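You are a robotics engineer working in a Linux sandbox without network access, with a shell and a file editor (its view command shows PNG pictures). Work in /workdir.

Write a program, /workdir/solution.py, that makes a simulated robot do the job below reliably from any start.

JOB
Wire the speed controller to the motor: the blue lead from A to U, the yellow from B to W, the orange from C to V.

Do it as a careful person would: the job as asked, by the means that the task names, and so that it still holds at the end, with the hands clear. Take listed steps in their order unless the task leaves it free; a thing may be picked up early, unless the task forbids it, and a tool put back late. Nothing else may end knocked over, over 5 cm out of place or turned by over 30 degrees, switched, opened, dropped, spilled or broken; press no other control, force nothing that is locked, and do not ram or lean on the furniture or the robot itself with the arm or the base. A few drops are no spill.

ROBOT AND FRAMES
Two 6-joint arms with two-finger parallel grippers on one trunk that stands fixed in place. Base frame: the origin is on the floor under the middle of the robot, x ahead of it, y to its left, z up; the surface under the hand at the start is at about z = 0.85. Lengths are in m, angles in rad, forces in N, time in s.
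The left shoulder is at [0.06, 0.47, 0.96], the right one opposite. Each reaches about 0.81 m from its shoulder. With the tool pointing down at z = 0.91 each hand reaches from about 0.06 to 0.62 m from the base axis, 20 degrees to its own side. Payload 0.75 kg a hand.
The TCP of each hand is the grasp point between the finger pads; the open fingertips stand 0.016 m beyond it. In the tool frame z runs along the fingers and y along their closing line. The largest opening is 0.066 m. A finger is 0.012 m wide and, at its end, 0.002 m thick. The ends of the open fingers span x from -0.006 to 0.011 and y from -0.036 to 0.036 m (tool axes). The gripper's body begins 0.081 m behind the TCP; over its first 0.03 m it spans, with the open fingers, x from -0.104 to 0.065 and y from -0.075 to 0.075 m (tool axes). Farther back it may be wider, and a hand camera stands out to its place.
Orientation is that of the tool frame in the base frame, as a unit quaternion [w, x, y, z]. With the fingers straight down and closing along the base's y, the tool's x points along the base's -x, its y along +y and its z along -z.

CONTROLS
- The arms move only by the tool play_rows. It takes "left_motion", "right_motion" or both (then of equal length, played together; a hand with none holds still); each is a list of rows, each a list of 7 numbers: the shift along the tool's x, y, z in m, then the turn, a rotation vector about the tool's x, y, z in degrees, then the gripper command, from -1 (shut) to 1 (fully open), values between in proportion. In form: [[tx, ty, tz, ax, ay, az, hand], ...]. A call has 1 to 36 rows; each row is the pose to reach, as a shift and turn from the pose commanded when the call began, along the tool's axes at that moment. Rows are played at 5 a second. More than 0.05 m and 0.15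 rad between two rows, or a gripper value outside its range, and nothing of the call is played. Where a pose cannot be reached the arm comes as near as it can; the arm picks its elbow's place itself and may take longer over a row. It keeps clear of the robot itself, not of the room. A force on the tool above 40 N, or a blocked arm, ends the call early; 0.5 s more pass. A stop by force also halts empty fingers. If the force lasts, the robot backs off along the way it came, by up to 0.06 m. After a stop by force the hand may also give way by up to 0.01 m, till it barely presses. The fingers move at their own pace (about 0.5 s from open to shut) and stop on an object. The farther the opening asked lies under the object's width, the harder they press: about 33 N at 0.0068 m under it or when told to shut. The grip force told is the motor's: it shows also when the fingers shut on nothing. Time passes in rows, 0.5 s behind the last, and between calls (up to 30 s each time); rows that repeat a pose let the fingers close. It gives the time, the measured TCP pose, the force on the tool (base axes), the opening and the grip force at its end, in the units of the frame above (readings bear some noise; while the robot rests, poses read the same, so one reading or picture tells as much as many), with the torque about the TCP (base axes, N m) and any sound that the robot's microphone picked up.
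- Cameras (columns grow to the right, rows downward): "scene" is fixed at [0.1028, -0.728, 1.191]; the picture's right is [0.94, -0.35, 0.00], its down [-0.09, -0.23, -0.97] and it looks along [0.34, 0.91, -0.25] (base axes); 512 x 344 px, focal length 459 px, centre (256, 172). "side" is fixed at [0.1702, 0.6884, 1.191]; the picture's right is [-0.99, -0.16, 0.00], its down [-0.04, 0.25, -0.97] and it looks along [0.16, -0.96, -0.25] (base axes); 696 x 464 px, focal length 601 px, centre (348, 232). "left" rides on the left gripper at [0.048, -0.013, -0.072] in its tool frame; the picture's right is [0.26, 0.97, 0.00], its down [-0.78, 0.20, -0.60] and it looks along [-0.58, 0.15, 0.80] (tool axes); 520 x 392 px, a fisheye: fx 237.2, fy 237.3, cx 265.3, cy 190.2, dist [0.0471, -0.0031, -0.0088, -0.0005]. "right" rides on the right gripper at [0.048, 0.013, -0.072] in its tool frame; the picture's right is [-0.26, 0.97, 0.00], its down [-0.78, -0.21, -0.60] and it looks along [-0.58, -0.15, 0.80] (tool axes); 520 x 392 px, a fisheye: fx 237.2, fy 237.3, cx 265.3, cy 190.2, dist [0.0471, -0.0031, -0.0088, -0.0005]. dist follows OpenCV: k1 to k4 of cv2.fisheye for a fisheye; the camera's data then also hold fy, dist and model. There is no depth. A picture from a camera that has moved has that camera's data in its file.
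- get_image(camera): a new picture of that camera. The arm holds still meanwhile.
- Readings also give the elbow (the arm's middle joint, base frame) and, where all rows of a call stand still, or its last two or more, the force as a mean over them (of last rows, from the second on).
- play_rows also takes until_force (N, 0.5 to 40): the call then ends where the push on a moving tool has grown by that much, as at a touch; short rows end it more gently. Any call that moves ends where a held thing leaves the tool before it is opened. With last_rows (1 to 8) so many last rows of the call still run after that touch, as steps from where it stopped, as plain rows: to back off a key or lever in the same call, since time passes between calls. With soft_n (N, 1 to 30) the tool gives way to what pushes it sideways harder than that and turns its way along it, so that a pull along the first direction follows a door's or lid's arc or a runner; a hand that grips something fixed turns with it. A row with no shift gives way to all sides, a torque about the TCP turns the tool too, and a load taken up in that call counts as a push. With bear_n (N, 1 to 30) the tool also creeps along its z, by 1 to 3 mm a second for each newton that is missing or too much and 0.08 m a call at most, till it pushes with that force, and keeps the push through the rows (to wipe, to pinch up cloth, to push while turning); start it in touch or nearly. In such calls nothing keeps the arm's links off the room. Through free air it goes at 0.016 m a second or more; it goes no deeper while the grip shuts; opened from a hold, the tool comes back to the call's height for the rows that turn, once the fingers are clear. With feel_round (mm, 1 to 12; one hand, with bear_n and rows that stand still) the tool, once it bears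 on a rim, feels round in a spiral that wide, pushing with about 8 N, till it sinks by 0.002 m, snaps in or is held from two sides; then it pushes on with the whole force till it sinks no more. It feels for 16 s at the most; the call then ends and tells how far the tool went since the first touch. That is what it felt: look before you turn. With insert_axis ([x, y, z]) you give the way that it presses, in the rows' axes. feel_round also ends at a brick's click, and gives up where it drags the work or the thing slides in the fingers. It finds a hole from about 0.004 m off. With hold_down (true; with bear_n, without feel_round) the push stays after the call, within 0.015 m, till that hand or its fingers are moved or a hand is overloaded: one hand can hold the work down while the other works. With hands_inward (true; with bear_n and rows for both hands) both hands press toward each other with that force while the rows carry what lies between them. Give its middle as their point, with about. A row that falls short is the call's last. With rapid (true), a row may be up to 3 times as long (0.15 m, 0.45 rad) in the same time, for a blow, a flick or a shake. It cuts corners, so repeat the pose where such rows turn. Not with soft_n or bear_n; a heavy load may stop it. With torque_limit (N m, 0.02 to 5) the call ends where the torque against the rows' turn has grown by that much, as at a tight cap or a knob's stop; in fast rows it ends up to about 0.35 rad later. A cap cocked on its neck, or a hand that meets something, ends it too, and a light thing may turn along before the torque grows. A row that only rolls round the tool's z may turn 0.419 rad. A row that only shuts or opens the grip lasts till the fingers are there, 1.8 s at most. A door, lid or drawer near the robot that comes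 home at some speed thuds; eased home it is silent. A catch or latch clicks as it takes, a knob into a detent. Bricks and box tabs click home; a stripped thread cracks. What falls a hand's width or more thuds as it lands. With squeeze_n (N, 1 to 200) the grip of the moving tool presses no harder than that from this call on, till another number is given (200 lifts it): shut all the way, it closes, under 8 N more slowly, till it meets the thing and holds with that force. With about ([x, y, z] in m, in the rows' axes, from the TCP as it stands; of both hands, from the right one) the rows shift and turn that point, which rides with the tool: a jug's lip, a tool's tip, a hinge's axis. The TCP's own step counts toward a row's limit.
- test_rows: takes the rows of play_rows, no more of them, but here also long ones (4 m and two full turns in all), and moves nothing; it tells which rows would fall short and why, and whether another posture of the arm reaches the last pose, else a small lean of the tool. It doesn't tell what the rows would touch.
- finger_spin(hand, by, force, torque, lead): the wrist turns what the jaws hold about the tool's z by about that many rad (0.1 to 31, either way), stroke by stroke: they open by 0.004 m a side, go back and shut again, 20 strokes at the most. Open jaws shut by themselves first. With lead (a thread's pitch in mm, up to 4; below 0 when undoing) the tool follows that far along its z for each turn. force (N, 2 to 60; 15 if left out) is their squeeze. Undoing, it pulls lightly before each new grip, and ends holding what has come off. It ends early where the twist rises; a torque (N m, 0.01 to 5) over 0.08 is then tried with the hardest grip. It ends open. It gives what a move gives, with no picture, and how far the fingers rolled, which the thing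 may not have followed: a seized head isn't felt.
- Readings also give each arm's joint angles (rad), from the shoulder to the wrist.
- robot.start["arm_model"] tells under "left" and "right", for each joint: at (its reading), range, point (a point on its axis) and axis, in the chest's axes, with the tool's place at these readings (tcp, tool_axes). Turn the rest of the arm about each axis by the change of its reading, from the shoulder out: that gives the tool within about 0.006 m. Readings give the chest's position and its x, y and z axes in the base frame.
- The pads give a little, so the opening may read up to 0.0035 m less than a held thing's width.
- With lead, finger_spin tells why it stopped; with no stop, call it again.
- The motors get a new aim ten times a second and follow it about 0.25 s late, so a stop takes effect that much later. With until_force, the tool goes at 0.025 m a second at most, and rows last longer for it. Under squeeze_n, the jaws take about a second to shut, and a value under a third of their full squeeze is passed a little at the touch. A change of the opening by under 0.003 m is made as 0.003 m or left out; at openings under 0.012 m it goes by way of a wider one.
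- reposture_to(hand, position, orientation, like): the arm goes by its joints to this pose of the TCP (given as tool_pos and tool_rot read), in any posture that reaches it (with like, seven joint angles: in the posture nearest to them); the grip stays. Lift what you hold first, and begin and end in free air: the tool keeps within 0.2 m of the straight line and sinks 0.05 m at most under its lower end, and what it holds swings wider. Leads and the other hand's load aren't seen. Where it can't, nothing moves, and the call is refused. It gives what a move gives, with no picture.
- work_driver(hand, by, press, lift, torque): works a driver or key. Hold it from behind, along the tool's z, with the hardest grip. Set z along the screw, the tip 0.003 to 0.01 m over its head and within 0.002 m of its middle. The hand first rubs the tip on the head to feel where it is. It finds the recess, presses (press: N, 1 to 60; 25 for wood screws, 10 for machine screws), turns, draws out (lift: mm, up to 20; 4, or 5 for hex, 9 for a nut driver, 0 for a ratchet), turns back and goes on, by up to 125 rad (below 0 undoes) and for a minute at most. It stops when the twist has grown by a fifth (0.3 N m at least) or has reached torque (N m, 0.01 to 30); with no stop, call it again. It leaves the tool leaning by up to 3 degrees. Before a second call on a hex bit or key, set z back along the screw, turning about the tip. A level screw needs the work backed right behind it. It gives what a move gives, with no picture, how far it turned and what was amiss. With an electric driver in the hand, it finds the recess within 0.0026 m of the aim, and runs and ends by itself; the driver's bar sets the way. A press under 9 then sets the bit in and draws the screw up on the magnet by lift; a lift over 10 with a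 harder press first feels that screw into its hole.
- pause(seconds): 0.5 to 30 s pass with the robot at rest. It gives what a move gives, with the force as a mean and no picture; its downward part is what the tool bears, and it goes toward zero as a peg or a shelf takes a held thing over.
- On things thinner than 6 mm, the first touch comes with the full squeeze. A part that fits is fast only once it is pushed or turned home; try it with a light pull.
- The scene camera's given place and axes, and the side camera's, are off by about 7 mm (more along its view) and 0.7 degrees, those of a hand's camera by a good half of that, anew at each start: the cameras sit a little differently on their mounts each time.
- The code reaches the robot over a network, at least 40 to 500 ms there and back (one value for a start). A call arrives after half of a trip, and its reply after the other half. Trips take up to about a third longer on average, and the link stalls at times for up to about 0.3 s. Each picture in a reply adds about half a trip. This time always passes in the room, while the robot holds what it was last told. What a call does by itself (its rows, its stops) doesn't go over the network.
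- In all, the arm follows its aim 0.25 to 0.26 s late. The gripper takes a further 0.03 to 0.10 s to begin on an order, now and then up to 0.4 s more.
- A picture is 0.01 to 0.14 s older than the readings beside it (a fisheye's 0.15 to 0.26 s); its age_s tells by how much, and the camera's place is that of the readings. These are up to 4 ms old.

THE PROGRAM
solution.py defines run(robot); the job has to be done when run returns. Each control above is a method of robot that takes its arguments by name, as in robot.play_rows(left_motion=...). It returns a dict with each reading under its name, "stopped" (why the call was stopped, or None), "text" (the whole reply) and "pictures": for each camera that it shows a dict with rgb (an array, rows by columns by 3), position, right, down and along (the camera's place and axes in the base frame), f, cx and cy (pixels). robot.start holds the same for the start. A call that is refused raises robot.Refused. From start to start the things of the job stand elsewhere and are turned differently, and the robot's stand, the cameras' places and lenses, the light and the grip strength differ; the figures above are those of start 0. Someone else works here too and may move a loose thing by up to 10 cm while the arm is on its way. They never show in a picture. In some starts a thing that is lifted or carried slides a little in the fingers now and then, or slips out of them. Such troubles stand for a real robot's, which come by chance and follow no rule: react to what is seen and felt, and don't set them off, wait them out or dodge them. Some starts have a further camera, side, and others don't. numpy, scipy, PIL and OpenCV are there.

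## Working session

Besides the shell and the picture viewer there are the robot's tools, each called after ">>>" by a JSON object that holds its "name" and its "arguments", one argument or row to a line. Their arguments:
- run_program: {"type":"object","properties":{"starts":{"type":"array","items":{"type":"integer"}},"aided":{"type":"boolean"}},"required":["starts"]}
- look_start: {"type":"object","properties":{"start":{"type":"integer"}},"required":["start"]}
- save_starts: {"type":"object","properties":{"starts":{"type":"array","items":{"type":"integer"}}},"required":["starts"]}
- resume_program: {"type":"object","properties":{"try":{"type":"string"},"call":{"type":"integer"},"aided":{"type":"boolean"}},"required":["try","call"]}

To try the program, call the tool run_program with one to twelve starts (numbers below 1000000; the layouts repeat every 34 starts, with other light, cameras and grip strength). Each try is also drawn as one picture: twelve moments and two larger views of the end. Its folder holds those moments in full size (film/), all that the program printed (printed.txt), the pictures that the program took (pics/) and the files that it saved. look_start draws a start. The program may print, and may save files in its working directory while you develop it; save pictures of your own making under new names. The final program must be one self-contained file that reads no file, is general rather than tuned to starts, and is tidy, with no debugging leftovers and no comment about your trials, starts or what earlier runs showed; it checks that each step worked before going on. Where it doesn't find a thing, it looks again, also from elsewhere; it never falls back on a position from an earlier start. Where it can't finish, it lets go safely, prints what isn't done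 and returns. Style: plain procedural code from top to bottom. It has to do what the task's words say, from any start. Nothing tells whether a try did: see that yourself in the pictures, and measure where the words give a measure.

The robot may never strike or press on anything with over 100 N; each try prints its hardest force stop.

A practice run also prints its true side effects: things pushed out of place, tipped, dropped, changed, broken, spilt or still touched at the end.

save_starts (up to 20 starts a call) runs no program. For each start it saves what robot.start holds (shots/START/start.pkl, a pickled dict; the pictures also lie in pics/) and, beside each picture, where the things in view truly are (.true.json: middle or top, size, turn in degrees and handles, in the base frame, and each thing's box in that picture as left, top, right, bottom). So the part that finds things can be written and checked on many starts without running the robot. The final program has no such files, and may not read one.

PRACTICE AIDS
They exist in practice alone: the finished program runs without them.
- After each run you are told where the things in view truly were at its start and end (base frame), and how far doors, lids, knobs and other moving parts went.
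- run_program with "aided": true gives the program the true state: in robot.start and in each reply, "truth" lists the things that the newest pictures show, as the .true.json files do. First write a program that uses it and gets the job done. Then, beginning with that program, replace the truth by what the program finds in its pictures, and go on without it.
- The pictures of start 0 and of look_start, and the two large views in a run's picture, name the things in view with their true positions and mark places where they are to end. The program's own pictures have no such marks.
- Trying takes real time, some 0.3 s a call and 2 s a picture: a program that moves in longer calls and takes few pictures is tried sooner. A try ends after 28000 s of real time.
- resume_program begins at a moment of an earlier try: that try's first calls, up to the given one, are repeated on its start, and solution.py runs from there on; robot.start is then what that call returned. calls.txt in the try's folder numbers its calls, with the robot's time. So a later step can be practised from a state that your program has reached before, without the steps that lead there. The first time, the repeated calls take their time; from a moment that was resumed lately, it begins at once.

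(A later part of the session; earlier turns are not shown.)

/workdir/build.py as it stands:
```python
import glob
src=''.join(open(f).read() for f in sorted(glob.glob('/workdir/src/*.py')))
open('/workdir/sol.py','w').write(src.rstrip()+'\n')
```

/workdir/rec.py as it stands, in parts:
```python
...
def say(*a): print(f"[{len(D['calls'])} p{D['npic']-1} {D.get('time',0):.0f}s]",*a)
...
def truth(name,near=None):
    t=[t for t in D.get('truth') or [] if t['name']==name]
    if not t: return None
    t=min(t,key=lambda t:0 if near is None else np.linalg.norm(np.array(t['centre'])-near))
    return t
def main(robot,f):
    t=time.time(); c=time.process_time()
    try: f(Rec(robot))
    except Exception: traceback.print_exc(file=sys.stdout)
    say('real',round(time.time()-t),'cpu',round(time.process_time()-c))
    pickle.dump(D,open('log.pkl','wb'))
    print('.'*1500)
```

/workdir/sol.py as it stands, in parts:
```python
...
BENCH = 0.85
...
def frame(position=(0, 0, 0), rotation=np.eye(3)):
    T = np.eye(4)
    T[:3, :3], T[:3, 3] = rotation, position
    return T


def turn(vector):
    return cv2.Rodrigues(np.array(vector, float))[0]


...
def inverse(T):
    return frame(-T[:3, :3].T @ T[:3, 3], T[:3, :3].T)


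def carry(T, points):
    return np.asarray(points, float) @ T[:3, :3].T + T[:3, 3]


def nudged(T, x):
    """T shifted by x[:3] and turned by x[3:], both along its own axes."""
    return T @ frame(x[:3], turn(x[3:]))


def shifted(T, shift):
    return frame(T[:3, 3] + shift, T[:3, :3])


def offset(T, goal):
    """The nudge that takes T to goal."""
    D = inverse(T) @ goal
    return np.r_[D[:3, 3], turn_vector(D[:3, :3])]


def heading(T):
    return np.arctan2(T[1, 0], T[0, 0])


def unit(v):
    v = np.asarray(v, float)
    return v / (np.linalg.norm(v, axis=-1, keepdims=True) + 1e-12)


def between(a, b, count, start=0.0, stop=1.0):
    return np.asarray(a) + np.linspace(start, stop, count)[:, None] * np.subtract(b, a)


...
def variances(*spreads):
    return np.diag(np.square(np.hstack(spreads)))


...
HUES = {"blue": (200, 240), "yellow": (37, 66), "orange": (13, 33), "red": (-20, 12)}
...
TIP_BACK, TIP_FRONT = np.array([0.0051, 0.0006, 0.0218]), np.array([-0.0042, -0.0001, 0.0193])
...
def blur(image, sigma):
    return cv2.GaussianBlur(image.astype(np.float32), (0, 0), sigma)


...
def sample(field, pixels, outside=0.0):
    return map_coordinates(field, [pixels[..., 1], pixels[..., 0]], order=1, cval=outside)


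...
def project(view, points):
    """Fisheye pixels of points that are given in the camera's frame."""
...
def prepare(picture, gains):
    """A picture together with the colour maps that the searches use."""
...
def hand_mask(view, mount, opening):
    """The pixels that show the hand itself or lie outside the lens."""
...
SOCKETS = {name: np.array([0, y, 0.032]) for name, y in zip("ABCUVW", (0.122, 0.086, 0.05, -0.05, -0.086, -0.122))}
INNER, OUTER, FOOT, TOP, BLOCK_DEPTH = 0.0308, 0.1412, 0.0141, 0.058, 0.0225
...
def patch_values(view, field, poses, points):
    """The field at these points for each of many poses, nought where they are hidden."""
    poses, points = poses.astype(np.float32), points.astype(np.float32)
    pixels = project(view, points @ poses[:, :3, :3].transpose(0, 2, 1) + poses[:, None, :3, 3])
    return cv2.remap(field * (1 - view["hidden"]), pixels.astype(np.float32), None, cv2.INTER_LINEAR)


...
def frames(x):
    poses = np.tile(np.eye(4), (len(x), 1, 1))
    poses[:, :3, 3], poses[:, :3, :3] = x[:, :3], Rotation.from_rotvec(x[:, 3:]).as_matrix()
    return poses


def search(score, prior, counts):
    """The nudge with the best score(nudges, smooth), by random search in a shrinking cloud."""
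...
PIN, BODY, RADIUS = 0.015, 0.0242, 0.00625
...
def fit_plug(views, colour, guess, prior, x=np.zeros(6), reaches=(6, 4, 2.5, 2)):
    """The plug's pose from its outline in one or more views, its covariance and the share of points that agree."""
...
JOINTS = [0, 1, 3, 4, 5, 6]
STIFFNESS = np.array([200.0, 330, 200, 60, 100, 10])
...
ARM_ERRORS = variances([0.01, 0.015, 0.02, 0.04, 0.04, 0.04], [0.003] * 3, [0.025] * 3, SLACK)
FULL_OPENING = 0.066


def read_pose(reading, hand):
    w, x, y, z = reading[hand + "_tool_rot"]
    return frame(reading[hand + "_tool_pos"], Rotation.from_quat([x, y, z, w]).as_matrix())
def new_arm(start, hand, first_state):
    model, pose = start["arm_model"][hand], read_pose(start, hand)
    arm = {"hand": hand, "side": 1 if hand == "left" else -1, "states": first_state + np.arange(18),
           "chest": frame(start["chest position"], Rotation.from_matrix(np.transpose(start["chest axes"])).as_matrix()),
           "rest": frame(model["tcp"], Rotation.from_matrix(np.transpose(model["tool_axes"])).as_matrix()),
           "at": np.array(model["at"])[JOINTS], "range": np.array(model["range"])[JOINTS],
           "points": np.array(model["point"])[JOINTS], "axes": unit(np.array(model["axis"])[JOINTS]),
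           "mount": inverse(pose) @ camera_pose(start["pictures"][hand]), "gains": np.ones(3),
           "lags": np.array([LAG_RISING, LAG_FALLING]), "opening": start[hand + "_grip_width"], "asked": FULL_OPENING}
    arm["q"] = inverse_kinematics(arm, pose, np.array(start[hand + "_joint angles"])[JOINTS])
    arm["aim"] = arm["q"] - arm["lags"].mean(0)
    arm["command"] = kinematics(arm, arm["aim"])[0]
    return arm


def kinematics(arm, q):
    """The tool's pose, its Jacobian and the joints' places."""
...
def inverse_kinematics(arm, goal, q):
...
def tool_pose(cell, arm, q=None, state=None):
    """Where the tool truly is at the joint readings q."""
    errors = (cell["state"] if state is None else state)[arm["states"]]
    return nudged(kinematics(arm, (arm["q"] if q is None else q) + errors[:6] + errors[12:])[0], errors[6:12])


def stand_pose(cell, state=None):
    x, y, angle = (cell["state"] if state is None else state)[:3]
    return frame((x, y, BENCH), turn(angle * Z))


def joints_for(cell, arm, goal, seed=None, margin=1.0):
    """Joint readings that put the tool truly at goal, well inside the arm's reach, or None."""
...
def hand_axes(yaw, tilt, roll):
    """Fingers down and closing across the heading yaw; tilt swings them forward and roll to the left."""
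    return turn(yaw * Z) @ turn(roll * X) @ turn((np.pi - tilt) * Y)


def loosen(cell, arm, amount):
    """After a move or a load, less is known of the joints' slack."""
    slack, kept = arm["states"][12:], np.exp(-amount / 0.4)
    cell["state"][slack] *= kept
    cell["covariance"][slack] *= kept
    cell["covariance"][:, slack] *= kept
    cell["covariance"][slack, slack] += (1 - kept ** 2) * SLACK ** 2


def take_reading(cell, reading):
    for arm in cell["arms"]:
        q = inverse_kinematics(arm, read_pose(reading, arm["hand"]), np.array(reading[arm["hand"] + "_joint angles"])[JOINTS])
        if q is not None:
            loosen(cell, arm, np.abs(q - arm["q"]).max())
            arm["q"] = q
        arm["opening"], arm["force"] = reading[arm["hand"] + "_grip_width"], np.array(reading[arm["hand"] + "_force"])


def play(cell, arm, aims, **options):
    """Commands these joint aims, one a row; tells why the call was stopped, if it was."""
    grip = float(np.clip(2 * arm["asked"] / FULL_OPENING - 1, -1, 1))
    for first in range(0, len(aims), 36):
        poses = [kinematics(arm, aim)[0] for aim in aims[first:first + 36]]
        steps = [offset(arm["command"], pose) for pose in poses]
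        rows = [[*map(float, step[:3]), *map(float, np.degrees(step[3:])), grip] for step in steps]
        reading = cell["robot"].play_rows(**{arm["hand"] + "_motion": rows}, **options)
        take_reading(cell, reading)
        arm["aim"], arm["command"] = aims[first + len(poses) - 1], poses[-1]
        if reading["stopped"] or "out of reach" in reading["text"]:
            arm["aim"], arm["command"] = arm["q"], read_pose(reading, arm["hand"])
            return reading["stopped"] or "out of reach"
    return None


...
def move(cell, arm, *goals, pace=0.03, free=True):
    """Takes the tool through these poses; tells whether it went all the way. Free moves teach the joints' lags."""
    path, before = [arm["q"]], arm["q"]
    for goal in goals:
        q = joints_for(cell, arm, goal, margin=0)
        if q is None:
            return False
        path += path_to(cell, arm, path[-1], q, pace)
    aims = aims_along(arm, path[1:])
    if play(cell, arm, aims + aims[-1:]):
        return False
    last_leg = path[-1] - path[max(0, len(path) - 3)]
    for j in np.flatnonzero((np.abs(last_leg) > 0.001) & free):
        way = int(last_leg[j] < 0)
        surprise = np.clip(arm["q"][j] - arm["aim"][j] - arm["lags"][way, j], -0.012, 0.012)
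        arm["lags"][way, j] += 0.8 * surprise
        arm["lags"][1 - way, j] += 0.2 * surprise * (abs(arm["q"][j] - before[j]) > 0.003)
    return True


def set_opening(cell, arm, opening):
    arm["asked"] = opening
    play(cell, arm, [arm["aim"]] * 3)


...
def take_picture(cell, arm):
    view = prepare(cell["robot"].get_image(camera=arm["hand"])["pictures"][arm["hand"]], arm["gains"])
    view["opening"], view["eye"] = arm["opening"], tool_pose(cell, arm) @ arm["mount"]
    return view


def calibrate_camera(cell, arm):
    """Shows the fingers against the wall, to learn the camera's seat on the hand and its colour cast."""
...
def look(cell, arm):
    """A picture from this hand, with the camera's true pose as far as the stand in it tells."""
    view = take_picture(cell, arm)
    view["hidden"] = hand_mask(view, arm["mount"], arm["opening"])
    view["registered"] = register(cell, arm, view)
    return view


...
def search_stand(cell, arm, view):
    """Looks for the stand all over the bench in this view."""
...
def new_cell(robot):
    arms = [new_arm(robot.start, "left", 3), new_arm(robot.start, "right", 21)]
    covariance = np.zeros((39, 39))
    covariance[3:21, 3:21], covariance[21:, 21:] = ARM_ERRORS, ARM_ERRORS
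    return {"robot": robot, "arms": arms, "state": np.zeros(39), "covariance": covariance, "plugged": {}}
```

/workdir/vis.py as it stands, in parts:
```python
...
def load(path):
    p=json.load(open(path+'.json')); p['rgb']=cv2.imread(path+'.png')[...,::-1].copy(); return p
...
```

```bash
cd /workdir && python3 - <<'E'
import pickle,numpy as np
np.set_printoptions(linewidth=220,precision=1,suppress=True,formatter={'float':lambda x:f'{x:6.1f}'})
D=pickle.load(open('runs/008_start7/log.pkl','rb'))
for h in ['left','right']:
    N=[n for n in D['notes'] if n['hand']==h][6:-1]
    for a,b in zip(N,N[1:]):
        c=D['calls'][b['call']-1][2]
        print('daim',(b['aim']-a['aim'])*1000,'dq',(b['q']-a['q'])*1000,'e',(b['q']-b['aim'])*1000,'rd',(np.array(c[h+'_joint angles'])[[0,1,3,4,5,6]]-b['q'])*1000)
    print()
E
```

```text
daim [   0.0    5.7  -17.6   -0.1   11.3    4.4] dq [   0.4    6.7   -4.3    1.1    9.1    3.6] e [   2.3    2.2   14.0    5.0    3.8   -8.5] rd [  -0.6    0.4    0.2    0.2   -1.6   -2.2]
daim [  -5.4  -29.8   15.9    3.6    0.0    1.5] dq [  -3.3   -0.7   -0.0   -2.1    0.5   10.6] e [   4.4   31.3   -1.9   -0.7    4.4    0.6] rd [  -1.4   -0.9    0.2    2.4   -0.2   -0.8]
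daim [  -2.0   -3.7    1.6    3.1    0.0  -14.7] dq [  -3.9   -3.7    2.3    3.9    0.5  -17.0] e [   2.4   31.3   -1.1    0.1    4.8   -1.7] rd [   1.5   -0.2   -0.1   -3.6   -0.6    2.2]
daim [   7.1   -0.7    0.0    0.0   -1.5    9.0] dq [   2.8   -1.6    0.9   -1.5   -0.8    8.0] e [  -1.8   30.5   -0.3   -1.4    5.6   -2.8] rd [  -0.3   -0.6    1.0   -2.0    0.1    1.2]
daim [   2.0  -15.4   17.0   -5.0   -1.7    4.6] dq [   0.3  -13.7   12.1   -0.3    1.2    0.6] e [  -3.5   32.2   -5.2    3.3    8.5   -6.7] rd [  -0.6   -0.9    1.0   -1.8   -1.1    0.6]
daim [   1.1   -0.8    3.2    0.0   -2.4    3.1] dq [   1.5   -3.5    7.9    0.9   -6.0    0.9] e [  -3.1   29.5   -0.5    4.2    5.0   -8.8] rd [   1.9    0.6    0.1   -2.6    0.9    4.7]
daim [   0.0   -7.2    5.3    0.5   12.8    0.0] dq [   0.2   -6.0    5.3    3.9    0.3   -0.5] e [  -3.0   30.7   -0.6    7.5   -7.5   -9.3] rd [   1.7   -0.4   -1.2   -2.5    0.5    4.2]
daim [  -8.0   -1.8  -20.5    1.6    7.5  -11.9] dq [  -0.1   -0.6   -9.3   -5.1   17.8    3.2] e [   5.0   32.0   10.6    0.8    2.8    5.8] rd [  -0.2    0.2    1.1   -1.4    0.7    1.9]
daim [  -1.8   -1.1   16.2    3.2  -14.6   -4.8] dq [  -1.6   -0.9   -0.5    0.1   -8.8    0.6] e [   5.2   32.2   -6.1   -2.3    8.6   11.2] rd [   1.4    0.1   -0.4   -1.6    0.5    1.4]
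daim [  -0.5   -0.4    3.7    1.6   -0.9   -5.2] dq [  -2.2    0.0    6.1   -1.4   -7.1  -13.4] e [   3.5   32.5   -3.8   -5.3    2.4    3.0] rd [   0.5    0.0    0.6   -0.2   -1.4    0.8]
daim [  13.6    0.1    4.7   -8.7    0.0   27.9] dq [   8.2    0.3    0.3   -3.2    0.4   22.7] e [  -1.9   32.8   -8.2    0.2    2.8   -2.2] rd [   0.3   -0.3    0.2   -0.0   -1.8    1.1]
daim [  -8.5    0.0    3.4    6.1   -1.6  -14.1] dq [  -4.4   -4.5   10.7   -0.1   -0.4   -4.4] e [   2.1   28.3   -0.9   -6.0    4.0    7.5] rd [  -0.3    0.2   -0.5    2.0   -1.4   -3.5]
daim [   8.1   29.6  -20.3    1.0    0.0   -1.6] dq [   4.0    4.6   -8.8    7.0    2.5   -9.2] e [  -2.0    3.3   10.6    0.0    6.4   -0.1] rd [   0.8   -0.4    0.3   -2.0    2.1    0.7]
daim [  -9.6    3.9   -1.3   -4.9   -1.6    6.2] dq [  -6.6    8.0   -2.0   -1.5   -0.1    2.6] e [   0.9    7.4    9.9    3.4    7.9   -3.8] rd [   0.4   -0.5    0.3   -2.5    2.2    3.1]
daim [   5.5  -30.0   13.8   -1.5   -3.5   -5.9] dq [   2.4   -4.3   -1.5   -8.0   -2.4    6.1] e [  -2.1   33.1   -5.3   -3.1    9.0    8.2] rd [  -0.0    0.9   -0.2   -1.4    0.6    1.0]
daim [  -3.9    0.0    2.1    5.4   -1.6   -0.0] dq [   0.6   -2.1    3.6    1.5   -3.0   -0.4] e [   2.4   31.0   -3.9   -7.1    7.6    7.8] rd [  -0.6   -1.0    0.2    1.0    0.6   -0.6]

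daim [   9.2  -24.6    0.5  -16.1   -4.7  -10.5] dq [   3.1   -3.1    7.8   -8.8  -13.7  -17.0] e [  -1.8   27.4    7.5    2.7    1.2   -0.9] rd [   0.4   -0.3    1.3   -2.2    0.3    2.6]
daim [   0.0   23.4  -11.8   12.2    9.0    6.5] dq [   0.1   -0.1   -2.3   12.2    2.2    2.5] e [  -1.6    4.0   16.9    2.8   -5.6   -4.9] rd [   0.3   -0.3   -0.3    1.6    1.1    0.1]
daim [   0.0    8.2  -19.1  -18.1    4.9    5.8] dq [   0.7    7.8  -19.2  -15.3    6.8    7.2] e [  -0.9    3.5   16.7    5.5   -3.6   -3.4] rd [  -0.4   -1.1    1.9    2.9   -0.7   -1.1]
daim [  10.7  -24.7   -3.3   -6.0    4.9   13.8] dq [   9.5    0.5  -12.5  -10.4   15.9   18.3] e [  -2.1   28.7    7.5    1.1    7.4    1.1] rd [   1.1   -1.6    2.4    0.3   -0.6    1.6]
daim [   0.0    0.0   17.9    5.5   -8.9   -5.3] dq [   0.9   -1.1   16.4    3.0  -17.7   -1.0] e [  -1.2   27.7    6.0   -1.4   -1.4    5.4] rd [   0.2   -0.5    1.0   -0.6    0.1    0.6]
daim [  -6.6    0.0  -12.1    1.4    1.7   -2.8] dq [  -1.3   -0.4   -1.2    2.3    1.2   -6.9] e [   4.1   27.3   16.9   -0.5   -1.9    1.3] rd [   1.5   -0.1    1.2   -2.9   -0.0    2.5]
daim [  12.5   24.2   -9.8   -5.3    9.2   12.6] dq [   7.8    3.0   -8.1   -4.5    6.3   12.0] e [  -0.5    6.0   18.6    0.3   -4.8    0.7] rd [   0.6   -1.0    0.3   -0.4   -0.3   -1.5]
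daim [  -7.2  -24.0   -2.3    3.1    3.3   -2.7] dq [  -3.7   -0.0   -1.8    4.7    0.9   -0.6] e [   2.9   30.0   19.1    1.9   -7.2    2.8] rd [   0.3   -1.0    2.1   -1.1   -1.2   -0.9]
daim [   6.5   -1.9   -0.9   -2.2    2.6   -0.5] dq [   0.4   -2.4    0.9   -4.2   -0.9   -1.2] e [  -3.1   29.5   20.8   -0.1  -10.8    2.2] rd [  -0.1   -0.6   -0.7   -0.9    0.8    0.3]
daim [   0.0   -0.4   -6.7    2.0    8.8   -3.2] dq [   0.3   -0.8   -5.5    0.3    8.3   -2.7] e [  -2.8   29.1   22.0   -1.8  -11.4    2.6] rd [   1.6    0.1    1.8   -1.2   -0.5    2.0]
daim [   4.0   -3.4   25.1   -4.0  -14.6    9.0] dq [   2.6   -0.3    9.2    1.6   -6.4    4.6] e [  -4.2   32.2    6.2    3.7   -3.2   -1.8] rd [   1.0   -1.5    0.6   -0.7   -1.1    2.4]
daim [   1.1   -2.1  -16.4   -2.8   10.4    1.8] dq [   2.5   -1.8   -7.0   -6.0   11.7    6.8] e [  -2.8   32.5   15.6    0.6   -2.0    3.3] rd [   0.5   -0.7    0.6    0.2    0.3   -1.4]
daim [  -7.3   -0.7   15.9    4.9  -10.5   -4.4] dq [  -4.6   -3.6    5.1    9.2   -6.4   -9.7] e [  -0.2   29.6    4.8    4.8    2.2   -1.9] rd [   1.2   -1.2    1.5   -2.0   -0.3    1.2]
daim [   0.0   33.1  -19.5   -2.1   -3.3   -2.6] dq [  -1.8    5.0   -4.9    2.1   -3.8  -11.0] e [  -1.9    1.6   19.4    9.1    1.7  -10.4] rd [   0.9   -1.2    0.4   -2.1   -0.5    0.2]
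daim [   3.9    1.7   17.0   -5.3    0.0   -0.0] dq [   5.1    3.4    3.3  -20.1   -2.8   17.9] e [  -0.7    3.3    5.7   -5.7   -1.2    7.6] rd [  -0.2   -0.6    1.1    2.0   -0.7   -1.7]
daim [  -4.9  -30.2  -15.4    6.8    5.0    1.0] dq [  -7.4   -0.7  -14.4   13.2    9.9  -14.9] e [  -3.3   32.7    6.6    0.6    3.7   -8.3] rd [   0.2   -1.9    1.6    0.9   -0.6    1.2]
```

```bash
cd /workdir && python3 - <<'E'
p='src/e_arms.py'; s=open(p).read()
old=s[s.index("def take_reading"):s.index("def play(")]
new='''def read_joints(arm, reading):
    """The joint readings, refined by the finer reading of the tool's position."""
    q = np.array(reading[arm["hand"] + "_joint angles"])[JOINTS]
    T, J, _ = kinematics(arm, q)
    return q + J[:3].T @ np.linalg.solve(J[:3] @ J[:3].T + 0.005 * np.eye(3), reading[arm["hand"] + "_tool_pos"] - T[:3, 3])


def take_reading(cell, reading):
    for arm in cell["arms"]:
        q = read_joints(arm, reading)
        loosen(cell, arm, np.abs(q - arm["q"]).max())
        arm["q"], arm["opening"] = q, reading[arm["hand"] + "_grip_width"]
        arm["force"] = np.array(reading[arm["hand"] + "_force"])


'''
s=s.replace(old,new)
s=s.replace('''arm["q"] = inverse_kinematics(arm, pose, np.array(start[hand + "_joint angles"])[JOINTS])''','''arm["q"] = read_joints(arm, start)''')
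s=s.replace('''arm["lags"][way, j] += 0.8 * surprise
        arm["lags"][1 - way, j] += 0.2 * surprise * (abs(arm["q"][j] - before[j]) > 0.003)''','''arm["lags"][way, j] += 0.45 * surprise
        arm["lags"][1 - way, j] += 0.15 * surprise * (abs(arm["q"][j] - before[j]) > 0.02)''')
s=s.replace('''def loosen(''','''def hand_spheres(cell, arm, q):
    """Centres and radii of balls that cover the hand and the forearm."""
    elbow, wrist = kinematics(arm, q)[2][[2, 4]]
    centres = np.vstack([carry(tool_pose(cell, arm, q), HAND_SPHERES[:, :3]), between(wrist, elbow, 6)])
    return centres, np.r_[HAND_SPHERES[:, 3], [0.045] * 6]


def gap_between(cell, arm, q, other, other_q):
    (a, a_radii), (b, b_radii) = hand_spheres(cell, arm, q), hand_spheres(cell, other, other_q)
    return (np.linalg.norm(a[:, None] - b, axis=2) - a_radii[:, None] - b_radii).min()


def loosen(''')
s=s.replace('''FULL_OPENING = 0.066
''','''FULL_OPENING = 0.066
HAND_SPHERES = np.array([[0, 0, 0.008, 0.013], [-0.004, 0, -0.015, 0.022], [-0.008, 0, -0.048, 0.036],
                         [-0.012, -0.055, -0.095, 0.027], [-0.012, 0.055, -0.095, 0.027], [-0.01, 0, -0.1, 0.04],
                         [0, 0, -0.15, 0.04], [-0.078, 0, -0.115, 0.033], [0.05, 0, -0.078, 0.022]])
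''')
open(p,'w').write(s)
E
python3 build.py && cat > t4.py <<'E'
import pickle,time,itertools
from sol import *
np.set_printoptions(linewidth=200,precision=2,suppress=True)
class R: pass
r=R(); r.start=pickle.load(open('shots/0/start.pkl','rb')); cell=new_cell(r); L,Rr=cell['arms']
d=np.radians
for face,yc in [(0.505,0.085),(0.452,0.13),(0.505,-0.065),(0.4,-0.072),(0.45,0.03),(0.4,0.074),(0.53,0.09)]:
  S=frame([face,yc,BENCH])
  for name,yh in [('A',0.04),('B',0.04),('B',-0.04),('C',-0.04),('U',0.04),('V',-0.04),('W',-0.04)]:
    arm,oth=(L,Rr) if name in 'ABC' else (Rr,L); s=arm['side']; best=[]
    for roll in [10,20,30]:
        g=S@frame(SOCKETS[name]+[-0.014,0,0],hand_axes(0,d(15),-s*d(roll)))@frame([0,0,-0.017]); q=joints_for(cell,arm,g)
        if q is None: continue
        for yaw,tilt,ro in itertools.product([0,25,50,75],[15,25,35,45],[0,15,30,40]):
            h=S@frame([0.011,yh,TOP],hand_axes(s*d(yaw),d(tilt),s*d(ro)))@frame([0,0,-0.0205]); 
            low=(carry(h,HAND_SPHERES[3:,:3])[:,2]-HAND_SPHERES[3:,3]).min()-BENCH-0.067
            if low<0.008: continue
            qo=joints_for(cell,oth,h)
            if qo is None: continue
            gap=gap_between(cell,arm,q,oth,qo); lean=np.degrees(np.arccos(-h[2,2]))
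            best.append((min(gap,0.025)-lean*1e-4-roll*0.5e-4,roll,yaw,tilt,ro,gap*1000,low*1000,lean,q[2],qo[2]))
    best.sort(reverse=True); print(face,yc,name,yh,len(best),np.array(best[0][1:]) if best else None)
E
python3 t4.py
```

```text
0.505 0.085 A 0.04 3 [10.    0.   25.   40.   26.14 12.72 46.03  1.63  0.48]
0.505 0.085 B 0.04 3 [30.    0.   25.   40.   31.31 12.72 46.03  1.74  0.48]
0.505 0.085 B -0.04 51 [10.   25.   25.   15.   35.05 34.82 28.9   1.53  0.5 ]
0.505 0.085 C -0.04 51 [10.   75.   35.    0.   35.67 21.01 35.    1.42  0.63]
0.505 0.085 U 0.04 80 [30.   75.   15.    0.   35.47 51.2  15.    0.99  1.05]
0.505 0.085 V -0.04 108 [30.   75.   25.   15.   33.61 34.82 28.9   1.19  0.55]
0.505 0.085 W -0.04 108 [30.   75.   15.    0.   30.73 51.2  15.    1.34  0.52]
0.452 0.13 A 0.04 0 None
0.452 0.13 B 0.04 0 None
0.452 0.13 B -0.04 51 [10.   25.   25.   15.   35.05 34.82 28.9   1.85  0.46]
0.452 0.13 C -0.04 51 [10.   75.   35.    0.   35.67 21.01 35.    1.76  0.68]
0.452 0.13 U 0.04 86 [30.   75.   15.    0.   35.47 51.2  15.    0.99  1.47]
0.452 0.13 V -0.04 123 [30.   75.   25.   15.   33.61 34.82 28.9   1.2   1.21]
0.452 0.13 W -0.04 123 [30.   75.   15.    0.   30.73 51.2  15.    1.37  1.2 ]
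0.505 -0.065 A 0.04 90 [20.   75.   25.    0.   32.64 37.14 25.    1.27  0.8 ]
0.505 -0.065 B 0.04 90 [30.   75.   25.    0.   24.5  37.14 25.    1.28  0.8 ]
0.505 -0.065 B -0.04 120 [10.   75.   15.    0.   34.21 51.2  15.    0.87  0.95]
0.505 -0.065 C -0.04 120 [30.   75.   15.    0.   35.47 51.2  15.    1.11  0.95]
0.505 -0.065 U 0.04 60 [10.   25.   15.   30.   30.66 35.81 33.23  1.34  0.48]
0.505 -0.065 V -0.04 9 [30.   25.   35.   30.   28.89 14.04 44.81  1.69  0.65]
0.505 -0.065 W -0.04 9 [10.    0.   25.   40.   26.14 12.72 46.03  1.58  0.73]
0.4 -0.072 A 0.04 126 [30.   75.   15.    0.   30.73 51.2  15.    1.77  1.18]
0.4 -0.072 B 0.04 126 [30.   75.   25.   15.   33.61 34.82 28.9   1.64  1.25]
0.4 -0.072 B -0.04 117 [10.   75.   15.    0.   34.21 51.2  15.    1.3   1.51]
0.4 -0.072 C -0.04 117 [30.   75.   15.    0.   35.47 51.2  15.    1.49  1.51]
0.4 -0.072 U 0.04 114 [30.   75.   15.    0.   35.47 51.2  15.    1.99  0.76]
0.4 -0.072 V -0.04 66 [20.   75.   35.   15.   27.32 19.24 37.7   1.98  0.66]
0.4 -0.072 W -0.04 66 [20.   50.   25.   15.   30.7  34.82 28.9   2.07  0.52]
0.45 0.03 A 0.04 72 [20.   50.   25.   15.   30.7  34.82 28.9   1.8   0.57]
0.45 0.03 B 0.04 72 [20.   75.   35.   15.   27.32 19.24 37.7   1.7   0.62]
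0.45 0.03 B -0.04 117 [10.   75.   15.    0.   34.21 51.2  15.    1.57  0.75]
0.45 0.03 C -0.04 117 [30.   75.   15.    0.   35.47 51.2  15.    1.71  0.75]
0.45 0.03 U 0.04 123 [30.   75.   15.    0.   35.47 51.2  15.    1.5   1.12]
0.45 0.03 V -0.04 111 [30.   75.   25.   15.   33.61 34.82 28.9   1.63  0.7 ]
0.45 0.03 W -0.04 111 [30.   75.   15.    0.   30.73 51.2  15.    1.74  0.55]
0.4 0.074 A 0.04 66 [20.   50.   25.   15.   30.7  34.82 28.9   2.07  0.49]
0.4 0.074 B 0.04 66 [20.   75.   35.   15.   27.32 19.24 37.7   1.98  0.64]
0.4 0.074 B -0.04 114 [10.   75.   15.    0.   34.21 51.2  15.    1.87  0.74]
0.4 0.074 C -0.04 114 [30.   75.   15.    0.   35.47 51.2  15.    2.    0.74]
0.4 0.074 U 0.04 117 [30.   75.   15.    0.   35.47 51.2  15.    1.48  1.51]
0.4 0.074 V -0.04 126 [30.   75.   25.   15.   33.61 34.82 28.9   1.63  1.26]
0.4 0.074 W -0.04 126 [30.   75.   15.    0.   30.73 51.2  15.    1.76  1.19]
0.53 0.09 A 0.04 0 None
0.53 0.09 B 0.04 0 None
0.53 0.09 B -0.04 30 [10.   50.   35.    0.   51.7  21.01 35.    1.44  0.55]
0.53 0.09 C -0.04 30 [10.   50.   35.   15.   30.58 19.24 37.7   1.32  0.48]
0.53 0.09 U 0.04 38 [30.   75.   15.    0.   35.47 51.2  15.    0.79  0.89]
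0.53 0.09 V -0.04 60 [30.   75.   25.    0.   24.5  37.14 25.    1.03  0.75]
0.53 0.09 W -0.04 90 [20.   75.   25.    0.   32.64 37.14 25.    1.02  0.75]
```

```bash
cd /workdir && cat >> src/d_plugs.py <<'E'
# Points in and round a plug, each with how much the lead's colour there speaks for it.
PLUG_PATCHES = np.array([(x, y, 0, 1) for x in (-0.003, -0.008, -0.012, -0.016, -0.021) for y in (-0.0035, 0, 0.0035)]
                        + [(x, 0, 0, 2) for x in (-0.027, -0.031, -0.035, -0.039)]
                        + [(x, y, 0, -1) for x in (-0.004, -0.012, -0.02) for y in (-0.011, 0.011)]
                        + [(x, y, 0, -1) for x in (-0.032, -0.038) for y in (-0.0075, 0.0075)]
                        + [(x, y, 0, -1.5) for x in (0.008, 0.012) for y in (-0.003, 0, 0.003)])
LYING = variances(0.004, 0.004, 0.002, 1e-4, 0.04, 0.15)
MAP_CELL, MAP_CORNER, MAP_SHAPE = 0.001, np.array([0.08, -0.45]), (620, 1150)


def plug_scores(view, colour, poses):
    values = patch_values(view, view[colour], inverse(view["eye"]) @ poses, PLUG_PATCHES[:, :3])
    return values @ PLUG_PATCHES[:, 3] / np.maximum(PLUG_PATCHES[:, 3], 0).sum()


def bench_pixels(view, height):
    """For each cell of the bench's map, the pixel that shows the point at this height above it."""
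    cells = np.stack(np.indices(MAP_SHAPE, np.float32), -1) * np.float32(MAP_CELL) + np.float32(MAP_CORNER)
    T = inverse(view["eye"]).astype(np.float32)
    return project(view, cells @ T[:3, :2].T + np.float32(carry(T, (0, 0, BENCH + height)))).astype(np.float32)


def lying_plugs(view, colours):
    """The plugs of these colours that the view shows lying on the bench, as (colour, pose, quality)."""
    pixels, found = bench_pixels(view, RADIUS), []
    grid = np.stack(np.meshgrid(np.arange(-6, 7, 2) / 1000, np.arange(-6, 7, 2) / 1000, np.arange(0, 6.28, 0.13)), -1).reshape(-1, 3)
    trials = frames(np.insert(grid, [2, 2, 2], 0, 1)) @ frame(BODY / 2 * X)
    for colour in colours:
        shown = cv2.remap(view[colour] * (1 - view["hidden"]), pixels, None, cv2.INTER_LINEAR)
        blobs = blur(shown, 4.5) - 1.2 * blur(shown, 14)
        peaks = np.argwhere((blobs == cv2.dilate(blobs, np.ones((21, 21)))) & (blobs > 0.22))
        for peak in sorted(peaks, key=lambda peak: -blobs[tuple(peak)])[:8]:
            poses = frame((*(MAP_CORNER + MAP_CELL * peak), BENCH + RADIUS)) @ trials
            scores = plug_scores(view, colour, poses)
            if scores.max() > 0.55:
                pose, _, share = fit_plug([view], colour, poses[scores.argmax()], LYING)
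                if share > 0.6 and all(np.linalg.norm(pose[:3, 3] - other[:3, 3]) > 0.008 for _, other, _ in found):
                    found.append((colour, pose, share * scores.max()))
    return found


E
python3 build.py && cat > t5.py <<'E'
import pickle,time
from sol import *
np.set_printoptions(linewidth=200,precision=3,suppress=True)
L=pickle.load(open('lay.pkl','rb'))
class R: pass
miss=0;tot=0;fp=0;t=time.time()
for s in range(34):
    r=R(); r.start=pickle.load(open(f'shots/{s}/start.pkl','rb')); cell=new_cell(r)
    for a in cell['arms']:
        v=prepare(r.start['pictures'][a['hand']],np.ones(3)); v['eye']=tool_pose(cell,a)@a['mount']; v['hidden']=hand_mask(v,a['mount'],0.066)
        ok=search_stand(cell,a,v); st=[t for t in L[s] if t['name']=='motor test stand'][0]
        S=frame(st['centre']*np.array([1,1,0])+[-0.031,0,.85],turn([0,0,np.radians(st['yaw']+90)])); W=S@inverse(stand_pose(cell))
        if not ok: print(s,a['hand'],'no stand',v.get('share'),v.get('possible')); continue
        F=lying_plugs(v,['blue','yellow','orange']); used=set()
        for tt in L[s]:
            if tt['name'].split()[0] not in HUES or 'plug' not in tt['name']: continue
            g=frame(tt['centre'],turn([0,0,np.radians(tt['yaw']+90)]))@frame([0.0095,0,0])
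            px=project(v,carry(inverse(W@v['eye'])@g,[[0.01,0,0],[-0.045,0,0]]))
            m=[i for i,(c,p,q) in enumerate(F) if c==tt['name'].split()[0] and np.linalg.norm((W@p)[:2,3]-g[:2,3])<0.025 and abs(offset(g,W@p)[5])<0.3]
            used|=set(m)
            if sample(blur(v['hidden'],4),px,1).max()>0.05: continue
            tot+=1
            if not m: miss+=1; print(s,a['hand'],'missed',tt['name'],tt['centre'],px[0].round())
        for i,(c,p,q) in enumerate(F):
            if i not in used: fp+=1; print(s,a['hand'],'extra',c,(inverse(S)@W@p)[:3,3],round(q,2),np.degrees(heading(W@p)).round())
print(tot,miss,fp,(time.time()-t)/68)
E
python3 t5.py
```

```text
2 right no stand 0.34146341463414637 41
3 left no stand 0.27450980392156865 153
4 left missed yellow plug [0.379, 0.163, 0.856] [464. 219.]
4 left missed blue plug [0.38, -0.209, 0.856] [278. 204.]
4 left extra blue [-0.246 -0.545  0.006] 0.95 -20.0
4 left extra yellow [-0.173 -0.171  0.004] 0.98 -4.0
4 left extra yellow [-0.18  -0.264  0.005] 1.0 -4.0
5 right extra yellow [-0.072  0.17   0.007] 0.57 -71.0
5 right extra orange [ 0.104 -0.028  0.005] 0.58 -175.0
5 right extra orange [ 0.145 -0.021  0.006] 0.53 3.0
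6 left no stand 0.21666666666666667 120
6 right extra blue [ 0.293 -0.187  0.008] 0.58 -120.0
7 right no stand 0.32 125
8 left no stand 0.21379310344827587 145
8 right extra yellow [-0.022  0.216  0.007] 0.44 6.0
8 right extra yellow [-0.024  0.311  0.007] 0.41 8.0
8 right extra orange [ 0.104 -0.036  0.004] 0.37 -163.0
9 left no stand 0.31724137931034485 145
9 right no stand 0.34615384615384615 52
10 left no stand 0.1956521739130435 138
10 right extra blue [ 0.294 -0.167  0.01 ] 0.58 -174.0
12 left no stand 0.22 150
12 right extra orange [-0.107  0.029  0.006] 0.56 23.0
13 right extra blue [ 0.303 -0.181  0.01 ] 0.7 -163.0
13 right extra orange [ 0.098 -0.076  0.007] 0.45 -163.0
14 left no stand 0.23076923076923078 52
14 right extra orange [ 0.092 -0.064  0.007] 0.53 -164.0
15 right no stand 0.5384615384615384 52
16 left extra yellow [-0.162  0.053  0.006] 0.4 -150.0
16 right extra yellow [-0.165  0.06   0.006] 0.39 -166.0
16 right extra orange [-0.083  0.131  0.006] 0.59 17.0
17 left no stand 0.1724137931034483 145
17 right extra orange [ 0.169 -0.144  0.007] 0.4 -103.0
18 left no stand 0.4117647058823529 153
18 right missed yellow plug [0.391, 0.304, 0.856] [470. 127.]
18 right missed yellow plug [0.354, 0.216, 0.856] [428. 113.]
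18 right missed orange plug [0.346, 0.05, 0.856] [317. 130.]
18 right missed blue plug [0.393, -0.032, 0.856] [268. 172.]
18 right missed blue plug [0.345, -0.115, 0.856] [203. 159.]
18 right extra blue [-0.103 -0.184  0.006] 0.98 -29.0
18 right extra blue [-0.056 -0.1    0.006] 0.99 -29.0
18 right extra yellow [-0.097  0.146  0.006] 0.93 -18.0
18 right extra yellow [-0.061  0.236  0.007] 0.82 -15.0
18 right extra orange [-0.105 -0.02   0.007] 0.94 -27.0
18 right extra orange [-0.058  0.065  0.006] 0.94 -25.0
19 left no stand 0.17272727272727273 110
19 right extra orange [ 0.179 -0.113  0.008] 0.38 108.0
20 left no stand 0.1793103448275862 145
20 right extra blue [ 0.289 -0.138  0.005] 0.62 -61.0
21 left extra orange [-0.076 -0.09   0.005] 0.53 11.0
21 right extra orange [-0.097  0.015  0.005] 0.56 14.0
22 right missed blue plug [0.32, -0.055, 0.856] [338. 239.]
22 right missed blue plug [0.324, -0.151, 0.856] [286. 247.]
22 right extra blue [-0.304 -0.259  0.007] 0.94 6.0
22 right extra blue [-0.312 -0.167  0.007] 0.92 7.0
22 right extra blue [ 0.063 -0.227  0.008] 0.72 -157.0
22 right extra yellow [-0.329  0.021  0.006] 0.96 7.0
22 right extra yellow [-0.323 -0.072  0.007] 0.92 5.0
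22 right extra orange [-0.296 -0.038  0.006] 0.99 10.0
22 right extra orange [-0.308  0.059  0.005] 0.97 12.0
22 right extra orange [-0.416  0.015  0.005] 0.59 -128.0
23 right missed yellow plug [0.375, 0.221, 0.856] [470. 135.]
23 right extra blue [ 0.291 -0.146  0.009] 0.7 -163.0
23 right extra blue [ 0.294 -0.163  0.008] 0.62 -117.0
23 right extra yellow [-0.025  0.21   0.006] 0.86 -8.0
25 left no stand 0.24 150
25 right extra orange [ 0.175 -0.068  0.008] 0.42 102.0
27 right extra blue [ 0.282 -0.194  0.008] 0.57 -122.0
27 right extra orange [ 0.087 -0.076  0.006] 0.48 -179.0
27 right extra orange [ 0.171 -0.152  0.008] 0.46 -95.0
27 right extra orange [ 0.128 -0.072  0.006] 0.49 1.0
28 right extra blue [ 0.301 -0.158  0.008] 0.74 -166.0
28 right extra blue [ 0.302 -0.176  0.008] 0.61 -120.0
29 left no stand 0.2482758620689655 145
30 left no stand 0.2857142857142857 70
30 right no stand 0.4090909090909091 44
31 left no stand 0.23448275862068965 145
31 right extra blue [ 0.277 -0.17   0.005] 0.63 -62.0
31 right extra blue [-0.029 -0.287  0.006] 0.5 95.0
31 right extra blue [ 0.315 -0.145  0.005] 0.62 6.0
32 left no stand 0.19548872180451127 133
33 left no stand 0.2 55
33 right no stand 0.4918032786885246 61
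188 10 50 1.7043502681395586
```

```bash
cd /workdir && cat > src/g_handling.py <<'E'
# ------------------------------------------------------------------ handling

GRIP_BEHIND, PICK_OPENING, FINGERTIP = 0.014, 0.026, np.array([0.0005, 0, 0.0205])
HELD = variances(0.002, 0.0005, 0.0015, 1e-4, 0.05, 0.02)


def other_arm(cell, arm):
    return cell["arms"][arm["side"] > 0]


def level(pose):
    return frame(pose[:3, 3], turn(heading(pose) * Z))


def grip_on(tilt, roll=0.0):
    """The tool in the frame of a lying plug, with the fingertips down on the bench."""
    depth = (TIP_BACK[0] * np.sin(tilt) + TIP_BACK[2] * np.cos(tilt) - 0.006) / np.cos(tilt)
    return frame(-GRIP_BEHIND * X, hand_axes(0, tilt, roll)) @ frame(-depth * Z)


def refind_plug(view, colour, guess, spread):
    """A lying plug's pose near where it is thought to be, or None."""
    score = lambda x, smooth: plug_scores(view, colour, guess @ frames(x))
    x, best = search(score, variances(spread, spread, 1e-4, 1e-4, 1e-4, 20 * spread), (1500, 500, 300))
    pose, _, share = fit_plug([view], colour, shifted(nudged(guess, x), (BENCH + RADIUS - guess[2, 3]) * Z / 2), LYING)
    return pose if best > 0.5 and share > 0.55 else None


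def pick(cell, arm, colour, plug, tilt, roll):
    """Takes a lying plug by its body; gives the plug's pose in the tool frame, or None."""
    grasp = lambda height: shifted(level(plug) @ grip_on(tilt, roll), height * Z)
    arm["asked"] = PICK_OPENING
    for heights, spread in (((0.11, 0.055), 0.012), ((0.016,), 0.004)):
        if not move(cell, arm, *map(grasp, heights)):
            return None
        plug = refind_plug(look(cell, arm), colour, plug, spread)
        if plug is None:
            return None
    for _ in range(4):
        move(cell, arm, grasp(0.008), grasp(min(0, BENCH + RADIUS - plug[2, 3]) - 0.003), pace=0.008, free=False)
        plug = refind_plug(look(cell, arm), colour, plug, 0.003)
        if plug is None:
            return None
        miss = offset(level(plug), tool_pose(cell, arm) @ inverse(grip_on(tilt, roll)))
        print("    miss", miss * 1000, "tips", carry(tool_pose(cell, arm), TIP_BACK)[2] * 1000 - 850, "plug", plug[2, 3] * 1000 - 850, arm["force"])
        if abs(miss[0]) < 0.002 and abs(miss[1]) < 0.004 and abs(miss[5]) < 0.12:
            break
        move(cell, arm, shifted(tool_pose(cell, arm), 0.008 * Z), pace=0.008, free=False)
    else:
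        return None
    held = inverse(tool_pose(cell, arm)) @ plug
    set_opening(cell, arm, 0)
    along = unit(held[:3, 0] * (1, 0, 1))
    held = frame(held[:3, 3] * (1, 0, 1), np.array([along, Y, np.cross(along, Y)]).T)
    print("    width", arm["opening"])
    move(cell, arm, shifted(tool_pose(cell, arm), 0.05 * Z), pace=0.015)
    return see_held(cell, arm, colour, held, [look(cell, arm)])


def see_held(cell, arm, colour, held, views):
    """The held plug's pose in the tool frame as these views show it, or None if it isn't held."""
    if not 0.0085 < arm["opening"] < 0.0135:
        return None
    tool = tool_pose(cell, arm)
    pose, covariance, share = fit_plug(views, colour, tool @ held, HELD)
    print("    held", offset(held, inverse(tool) @ pose) * 1000, round(share, 2), np.sqrt(np.diag(covariance)) * 1000)
    return inverse(tool) @ pose if share > 0.45 else None


def lean(cell, arm, goal, force, pace=0.008):
    """Commands the tool to goal, and as far beyond as the soft joints need to push with this force."""
    q = joints_for(cell, arm, goal, arm["q"], margin=0)
    if q is None:
        return False
    torque = kinematics(arm, q)[1][:3].T @ force
    share = np.clip(0.5 + torque / STIFFNESS / 0.01, 0, 1)
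    aim = q + torque / STIFFNESS - share * arm["lags"][0] - (1 - share) * arm["lags"][1]
    aim = np.clip(aim, arm["range"][:, 0] + 0.1, arm["range"][:, 1] - 0.1)
    way = np.abs(offset(arm["command"], kinematics(arm, aim)[0]))
    count = int(max(np.linalg.norm(way[:3]) / pace, np.linalg.norm(way[3:]) / 0.1)) + 2
    stopped = play(cell, arm, [*between(arm["aim"], aim, count)[1:], aim])
    loosen(cell, arm, 0.3)
    return not stopped


def at_socket(cell, name, gap, held, roll):
    """The tool pose that holds the plug in line with a socket, with its shoulder this far from the face."""
    return stand_pose(cell) @ frame(SOCKETS[name] - gap * X, turn(roll * X)) @ inverse(held)


def on_top(cell, spot, height):
    """The tool pose with the shut fingertips this high over a spot (y, yaw, tilt, roll) on the stand."""
    return stand_pose(cell) @ frame((0.011, spot[0], TOP + height), hand_axes(*spot[1:])) @ frame(-FINGERTIP)


E
cat > solution.py <<'E'
import sys
sys.path.insert(0,'/workdir')
import rec, sol
from rec import say,truth
from sol import *
d=np.radians
def test(robot):
    cell=new_cell(robot); L,R=cell['arms']
    for a in (L,R): say(a['hand'],calibrate_camera(cell,a),a['gains']*100)
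    for a in (R,L):
        s=a['side']
        move(cell,a,frame([0.36,s*0.06,1.08],hand_axes(0,0.3,-s*0.25)))
        v=sol.look(cell,a) if a is L else take_picture(cell,a)
        if a is R:
            v['hidden']=hand_mask(v,a['mount'],a['opening']); say('search',search_stand(cell,a,v))
        move(cell,a,stand_pose(cell)@frame((-0.05,s*0.05,0.11),hand_axes(0,0.45,-s*0.3))); sol.look(cell,a)
        move(cell,a,stand_pose(cell)@frame((-0.07,s*0.08,0.2),hand_axes(0,0.05,-s*0.25))); v=sol.look(cell,a)
        if a is R: move(cell,a,frame([0.33,s*0.28,1.05],hand_axes(0,0.15,0)))
    F=lying_plugs(v,['yellow'])
    for c,p,q in F: say(c,(inverse(stand_pose(cell))@p)[:3,3]*1000,q)
    plug=min([p for c,p,q in F if q>0.7],key=lambda p:p[1,3]); colour='yellow'; name='A'; arm,oth=L,R
    held=pick(cell,L,colour,plug,d(15),0)
    roll=d(-20); spot=(0.04,d(50),d(25),d(15))
    goal=lambda gap: at_socket(cell,name,gap,held,roll)
    def report(tag,views):
        nonlocal held
        h=see_held(cell,arm,colour,held,views); held=h if h is not None else held
        p=inverse(stand_pose(cell))@tool_pose(cell,arm)@held; tip=carry(p,PIN*X)-SOCKETS[name]
        t=truth(colour+' plug',goal(0)[:3,3]); st=truth('motor test stand')
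        say(tag,'tip',tip*1000,'axis',p[:3,0]*1000,'F',arm['force'],oth['force'],[(v['registered'],round(v['share'],2),v['possible']) for v in views]); 
        if t and st: print('       truth tip',(np.array(t['centre'])+[0.0245+0.031,0,-0.85]-np.array(st['centre'])*[1,1,0]-SOCKETS[name])*1000,t['yaw'],t['tilt'],'stand',st['centre'],st['yaw'])
    move(cell,arm,shifted(goal(0.05),0.04*Z),goal(0.04)); report('standoff',[sol.look(cell,arm)])
    oth['asked']=0
    say(move(cell,oth,on_top(cell,spot,0.08),on_top(cell,spot,0.02))); sol.look(cell,oth)
    say(move(cell,oth,on_top(cell,spot,0.008),on_top(cell,spot,-0.002),pace=0.008,free=False)); v=sol.look(cell,oth)
    tipat=lambda: carry(inverse(stand_pose(cell))@tool_pose(cell,oth),FINGERTIP)*1000
    say('touch',tipat(),oth['force'])
    H=tool_pose(cell,oth)
    for f in (8,16,24):
        lean(cell,oth,H,stand_pose(cell)[:3,:3]@[-0.2*f,0,-f]); say('hold',f,tipat(),oth['force'])
    ov=sol.look(cell,oth); say(tipat())
    move(cell,arm,goal(PIN+0.012),pace=0.008); report('near',[sol.look(cell,arm),sol.look(cell,oth)])
    move(cell,arm,goal(PIN+0.003),pace=0.008); report('near',[sol.look(cell,arm),sol.look(cell,oth)])
    move(cell,arm,goal(PIN-0.006),pace=0.005,free=False); report('in',[sol.look(cell,arm),sol.look(cell,oth)])
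    for f in (4,8,12,16,20,24):
        lean(cell,arm,goal(0),stand_pose(cell)[:3,0]*f); report(f'push {f}',[sol.look(cell,arm),sol.look(cell,oth)])
    lean(cell,arm,tool_pose(cell,arm),np.zeros(3)); set_opening(cell,arm,0.022)
    move(cell,arm,stand_pose(cell)@frame((-0.015,0,0.05))@inverse(stand_pose(cell))@tool_pose(cell,arm),pace=0.015,free=False); sol.look(cell,arm); sol.look(cell,oth)
    lean(cell,oth,tool_pose(cell,oth),np.zeros(3)); move(cell,oth,on_top(cell,spot,0.05),free=False)
def run(robot): rec.main(robot,test)
E
python3 build.py
```

```text
(no output)
```

>>> {"name": "run_program", "arguments": {
  "starts": [0],
  "aided": true
}}

```text
start 0: the program ran to its end; ended at 85 s after 76 calls; force stops 1, the hardest at 40 N; side effects: none; picture: runs/009_start0/film.png
truly, at the start (base frame, m): yellow lead middle [0.298, 0.137, 0.853]; yellow plug middle [0.385, 0.169, 0.856], turned -101.0 degrees; yellow plug middle [0.366, 0.075, 0.856], turned -101.0 degrees; orange lead middle [0.288, -0.045, 0.853]; orange plug middle [0.366, 0.003, 0.856], turned -90.0 degrees; orange plug middle [0.366, -0.093, 0.856], turned -90.0 degrees; blue lead middle [0.289, -0.179, 0.853]; blue plug middle [0.367, -0.13, 0.856], turned -89.0 degrees; blue plug middle [0.369, -0.226, 0.856], turned -89.0 degrees; motor test stand middle [0.487, -0.015, 0.883], turned -90.0 degrees; receiver switch middle [0.563, -0.096, 0.873], slid to 0.0 (shut 0.0, open 0.01); servo test board middle [0.595, -0.14, 0.872], turned -84.0 degrees; servo arm middle [0.627, -0.182, 0.899], turned to -0.0 degrees (shut -50.0, open 50.0)
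truly, at the end (base frame, m): yellow lead middle [0.362, 0.117, 0.866]; yellow plug middle [0.391, 0.182, 0.856], turned -70.0 degrees; yellow plug middle [0.472, 0.108, 0.882], turned -96.0 degrees; orange lead middle [0.288, -0.045, 0.853]; orange plug middle [0.366, 0.003, 0.856], turned -90.0 degrees; orange plug middle [0.366, -0.093, 0.856], turned -90.0 degrees; blue lead middle [0.289, -0.179, 0.853]; blue plug middle [0.367, -0.13, 0.856], turned -89.0 degrees; blue plug middle [0.369, -0.226, 0.856], turned -89.0 degrees; motor test stand middle [0.502, -0.018, 0.883], turned -96.0 degrees; receiver switch middle [0.563, -0.096, 0.873], slid to 0.0 (shut 0.0, open 0.01); servo test board middle [0.595, -0.14, 0.872], turned -84.0 degrees; cover screw middle [0.537, 0.337, 0.854], turned 3.0 degrees; cover screw middle [0.549, 0.338, 0.854], turned 3.0 degrees; cover screw middle [0.561, 0.338, 0.854], turned 3.0 degrees; cover screw middle [0.573, 0.339, 0.854], turned 3.0 degrees
truly, parts that move: receiver switch slides from 0 (shut) to 10 (open) mm: 0 at the start, 0 to 0 on the way, 0 at the end; servo arm turns from -50 (shut) to 50 (open) degrees: -0 at the start, -0 to -0 on the way, -0 at the end; tester button slides from 0 (shut) to 3 (open) mm: -0 at the start, -0 to -0 on the way, -0 at the end
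.float64(0.85), np.int64(80))]
       truth tip [8.5 2.  1. ] -93.0 87 stand [0.488, -0.016, 0.883] -91.0
   !! play_rows stopped in row 3 (left hand): the force on the tool passed its limit at 40 N (the readings are from after the stop); the commanded pose is now the measured one []
    held [-1.  -0.4 -0.4  0.  34.3 15.7] 0.67 [ 0.2  0.1  0.2  0.1 10.8  5.1]
[66 p33 72s] push 20 tip [ 7.4 -0.9 -2.5] axis [ 988.3  -33.9 -148.4] F [-0.8 -0.7 -3.5] [-1.2 -0.7  0.4] [(True, np.float64(0.89), np.int64(71)), (True, np.float64(0.8), np.int64(82))]
       truth tip [10.5  2.   1. ] -91.0 87 stand [0.49, -0.017, 0.883] -92.0
    held [ -0.5   0.2  -2.4  -0.  160.1  -7.5] 0.57 [0.2 0.1 0.3 0.1 9.7 5.7]
[69 p35 74s] push 24 tip [39.6  0.6 -0.5] axis [993.7 -72.9 -84.6] F [  4.9  -7.3 -13.8] [-0.3 -0.6 -0.3] [(False, np.float64(0.12), np.int64(93)), (False, np.float64(0.14), np.int64(81))]
       truth tip [25.5  4.   2. ] -94.0 88 stand [0.503, -0.018, 0.884] -96.0
[76 p37 85s] real 129 cpu 9
.........................................................................................................................................................................................................................................................................................................................................................................................................................................................................................................................................................................................................................................................................................................................................................................................................................................................................................................................................................................................................................................................................................................................................................................................................................................................................................................................................................................................................................................................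...................................................................................................
```

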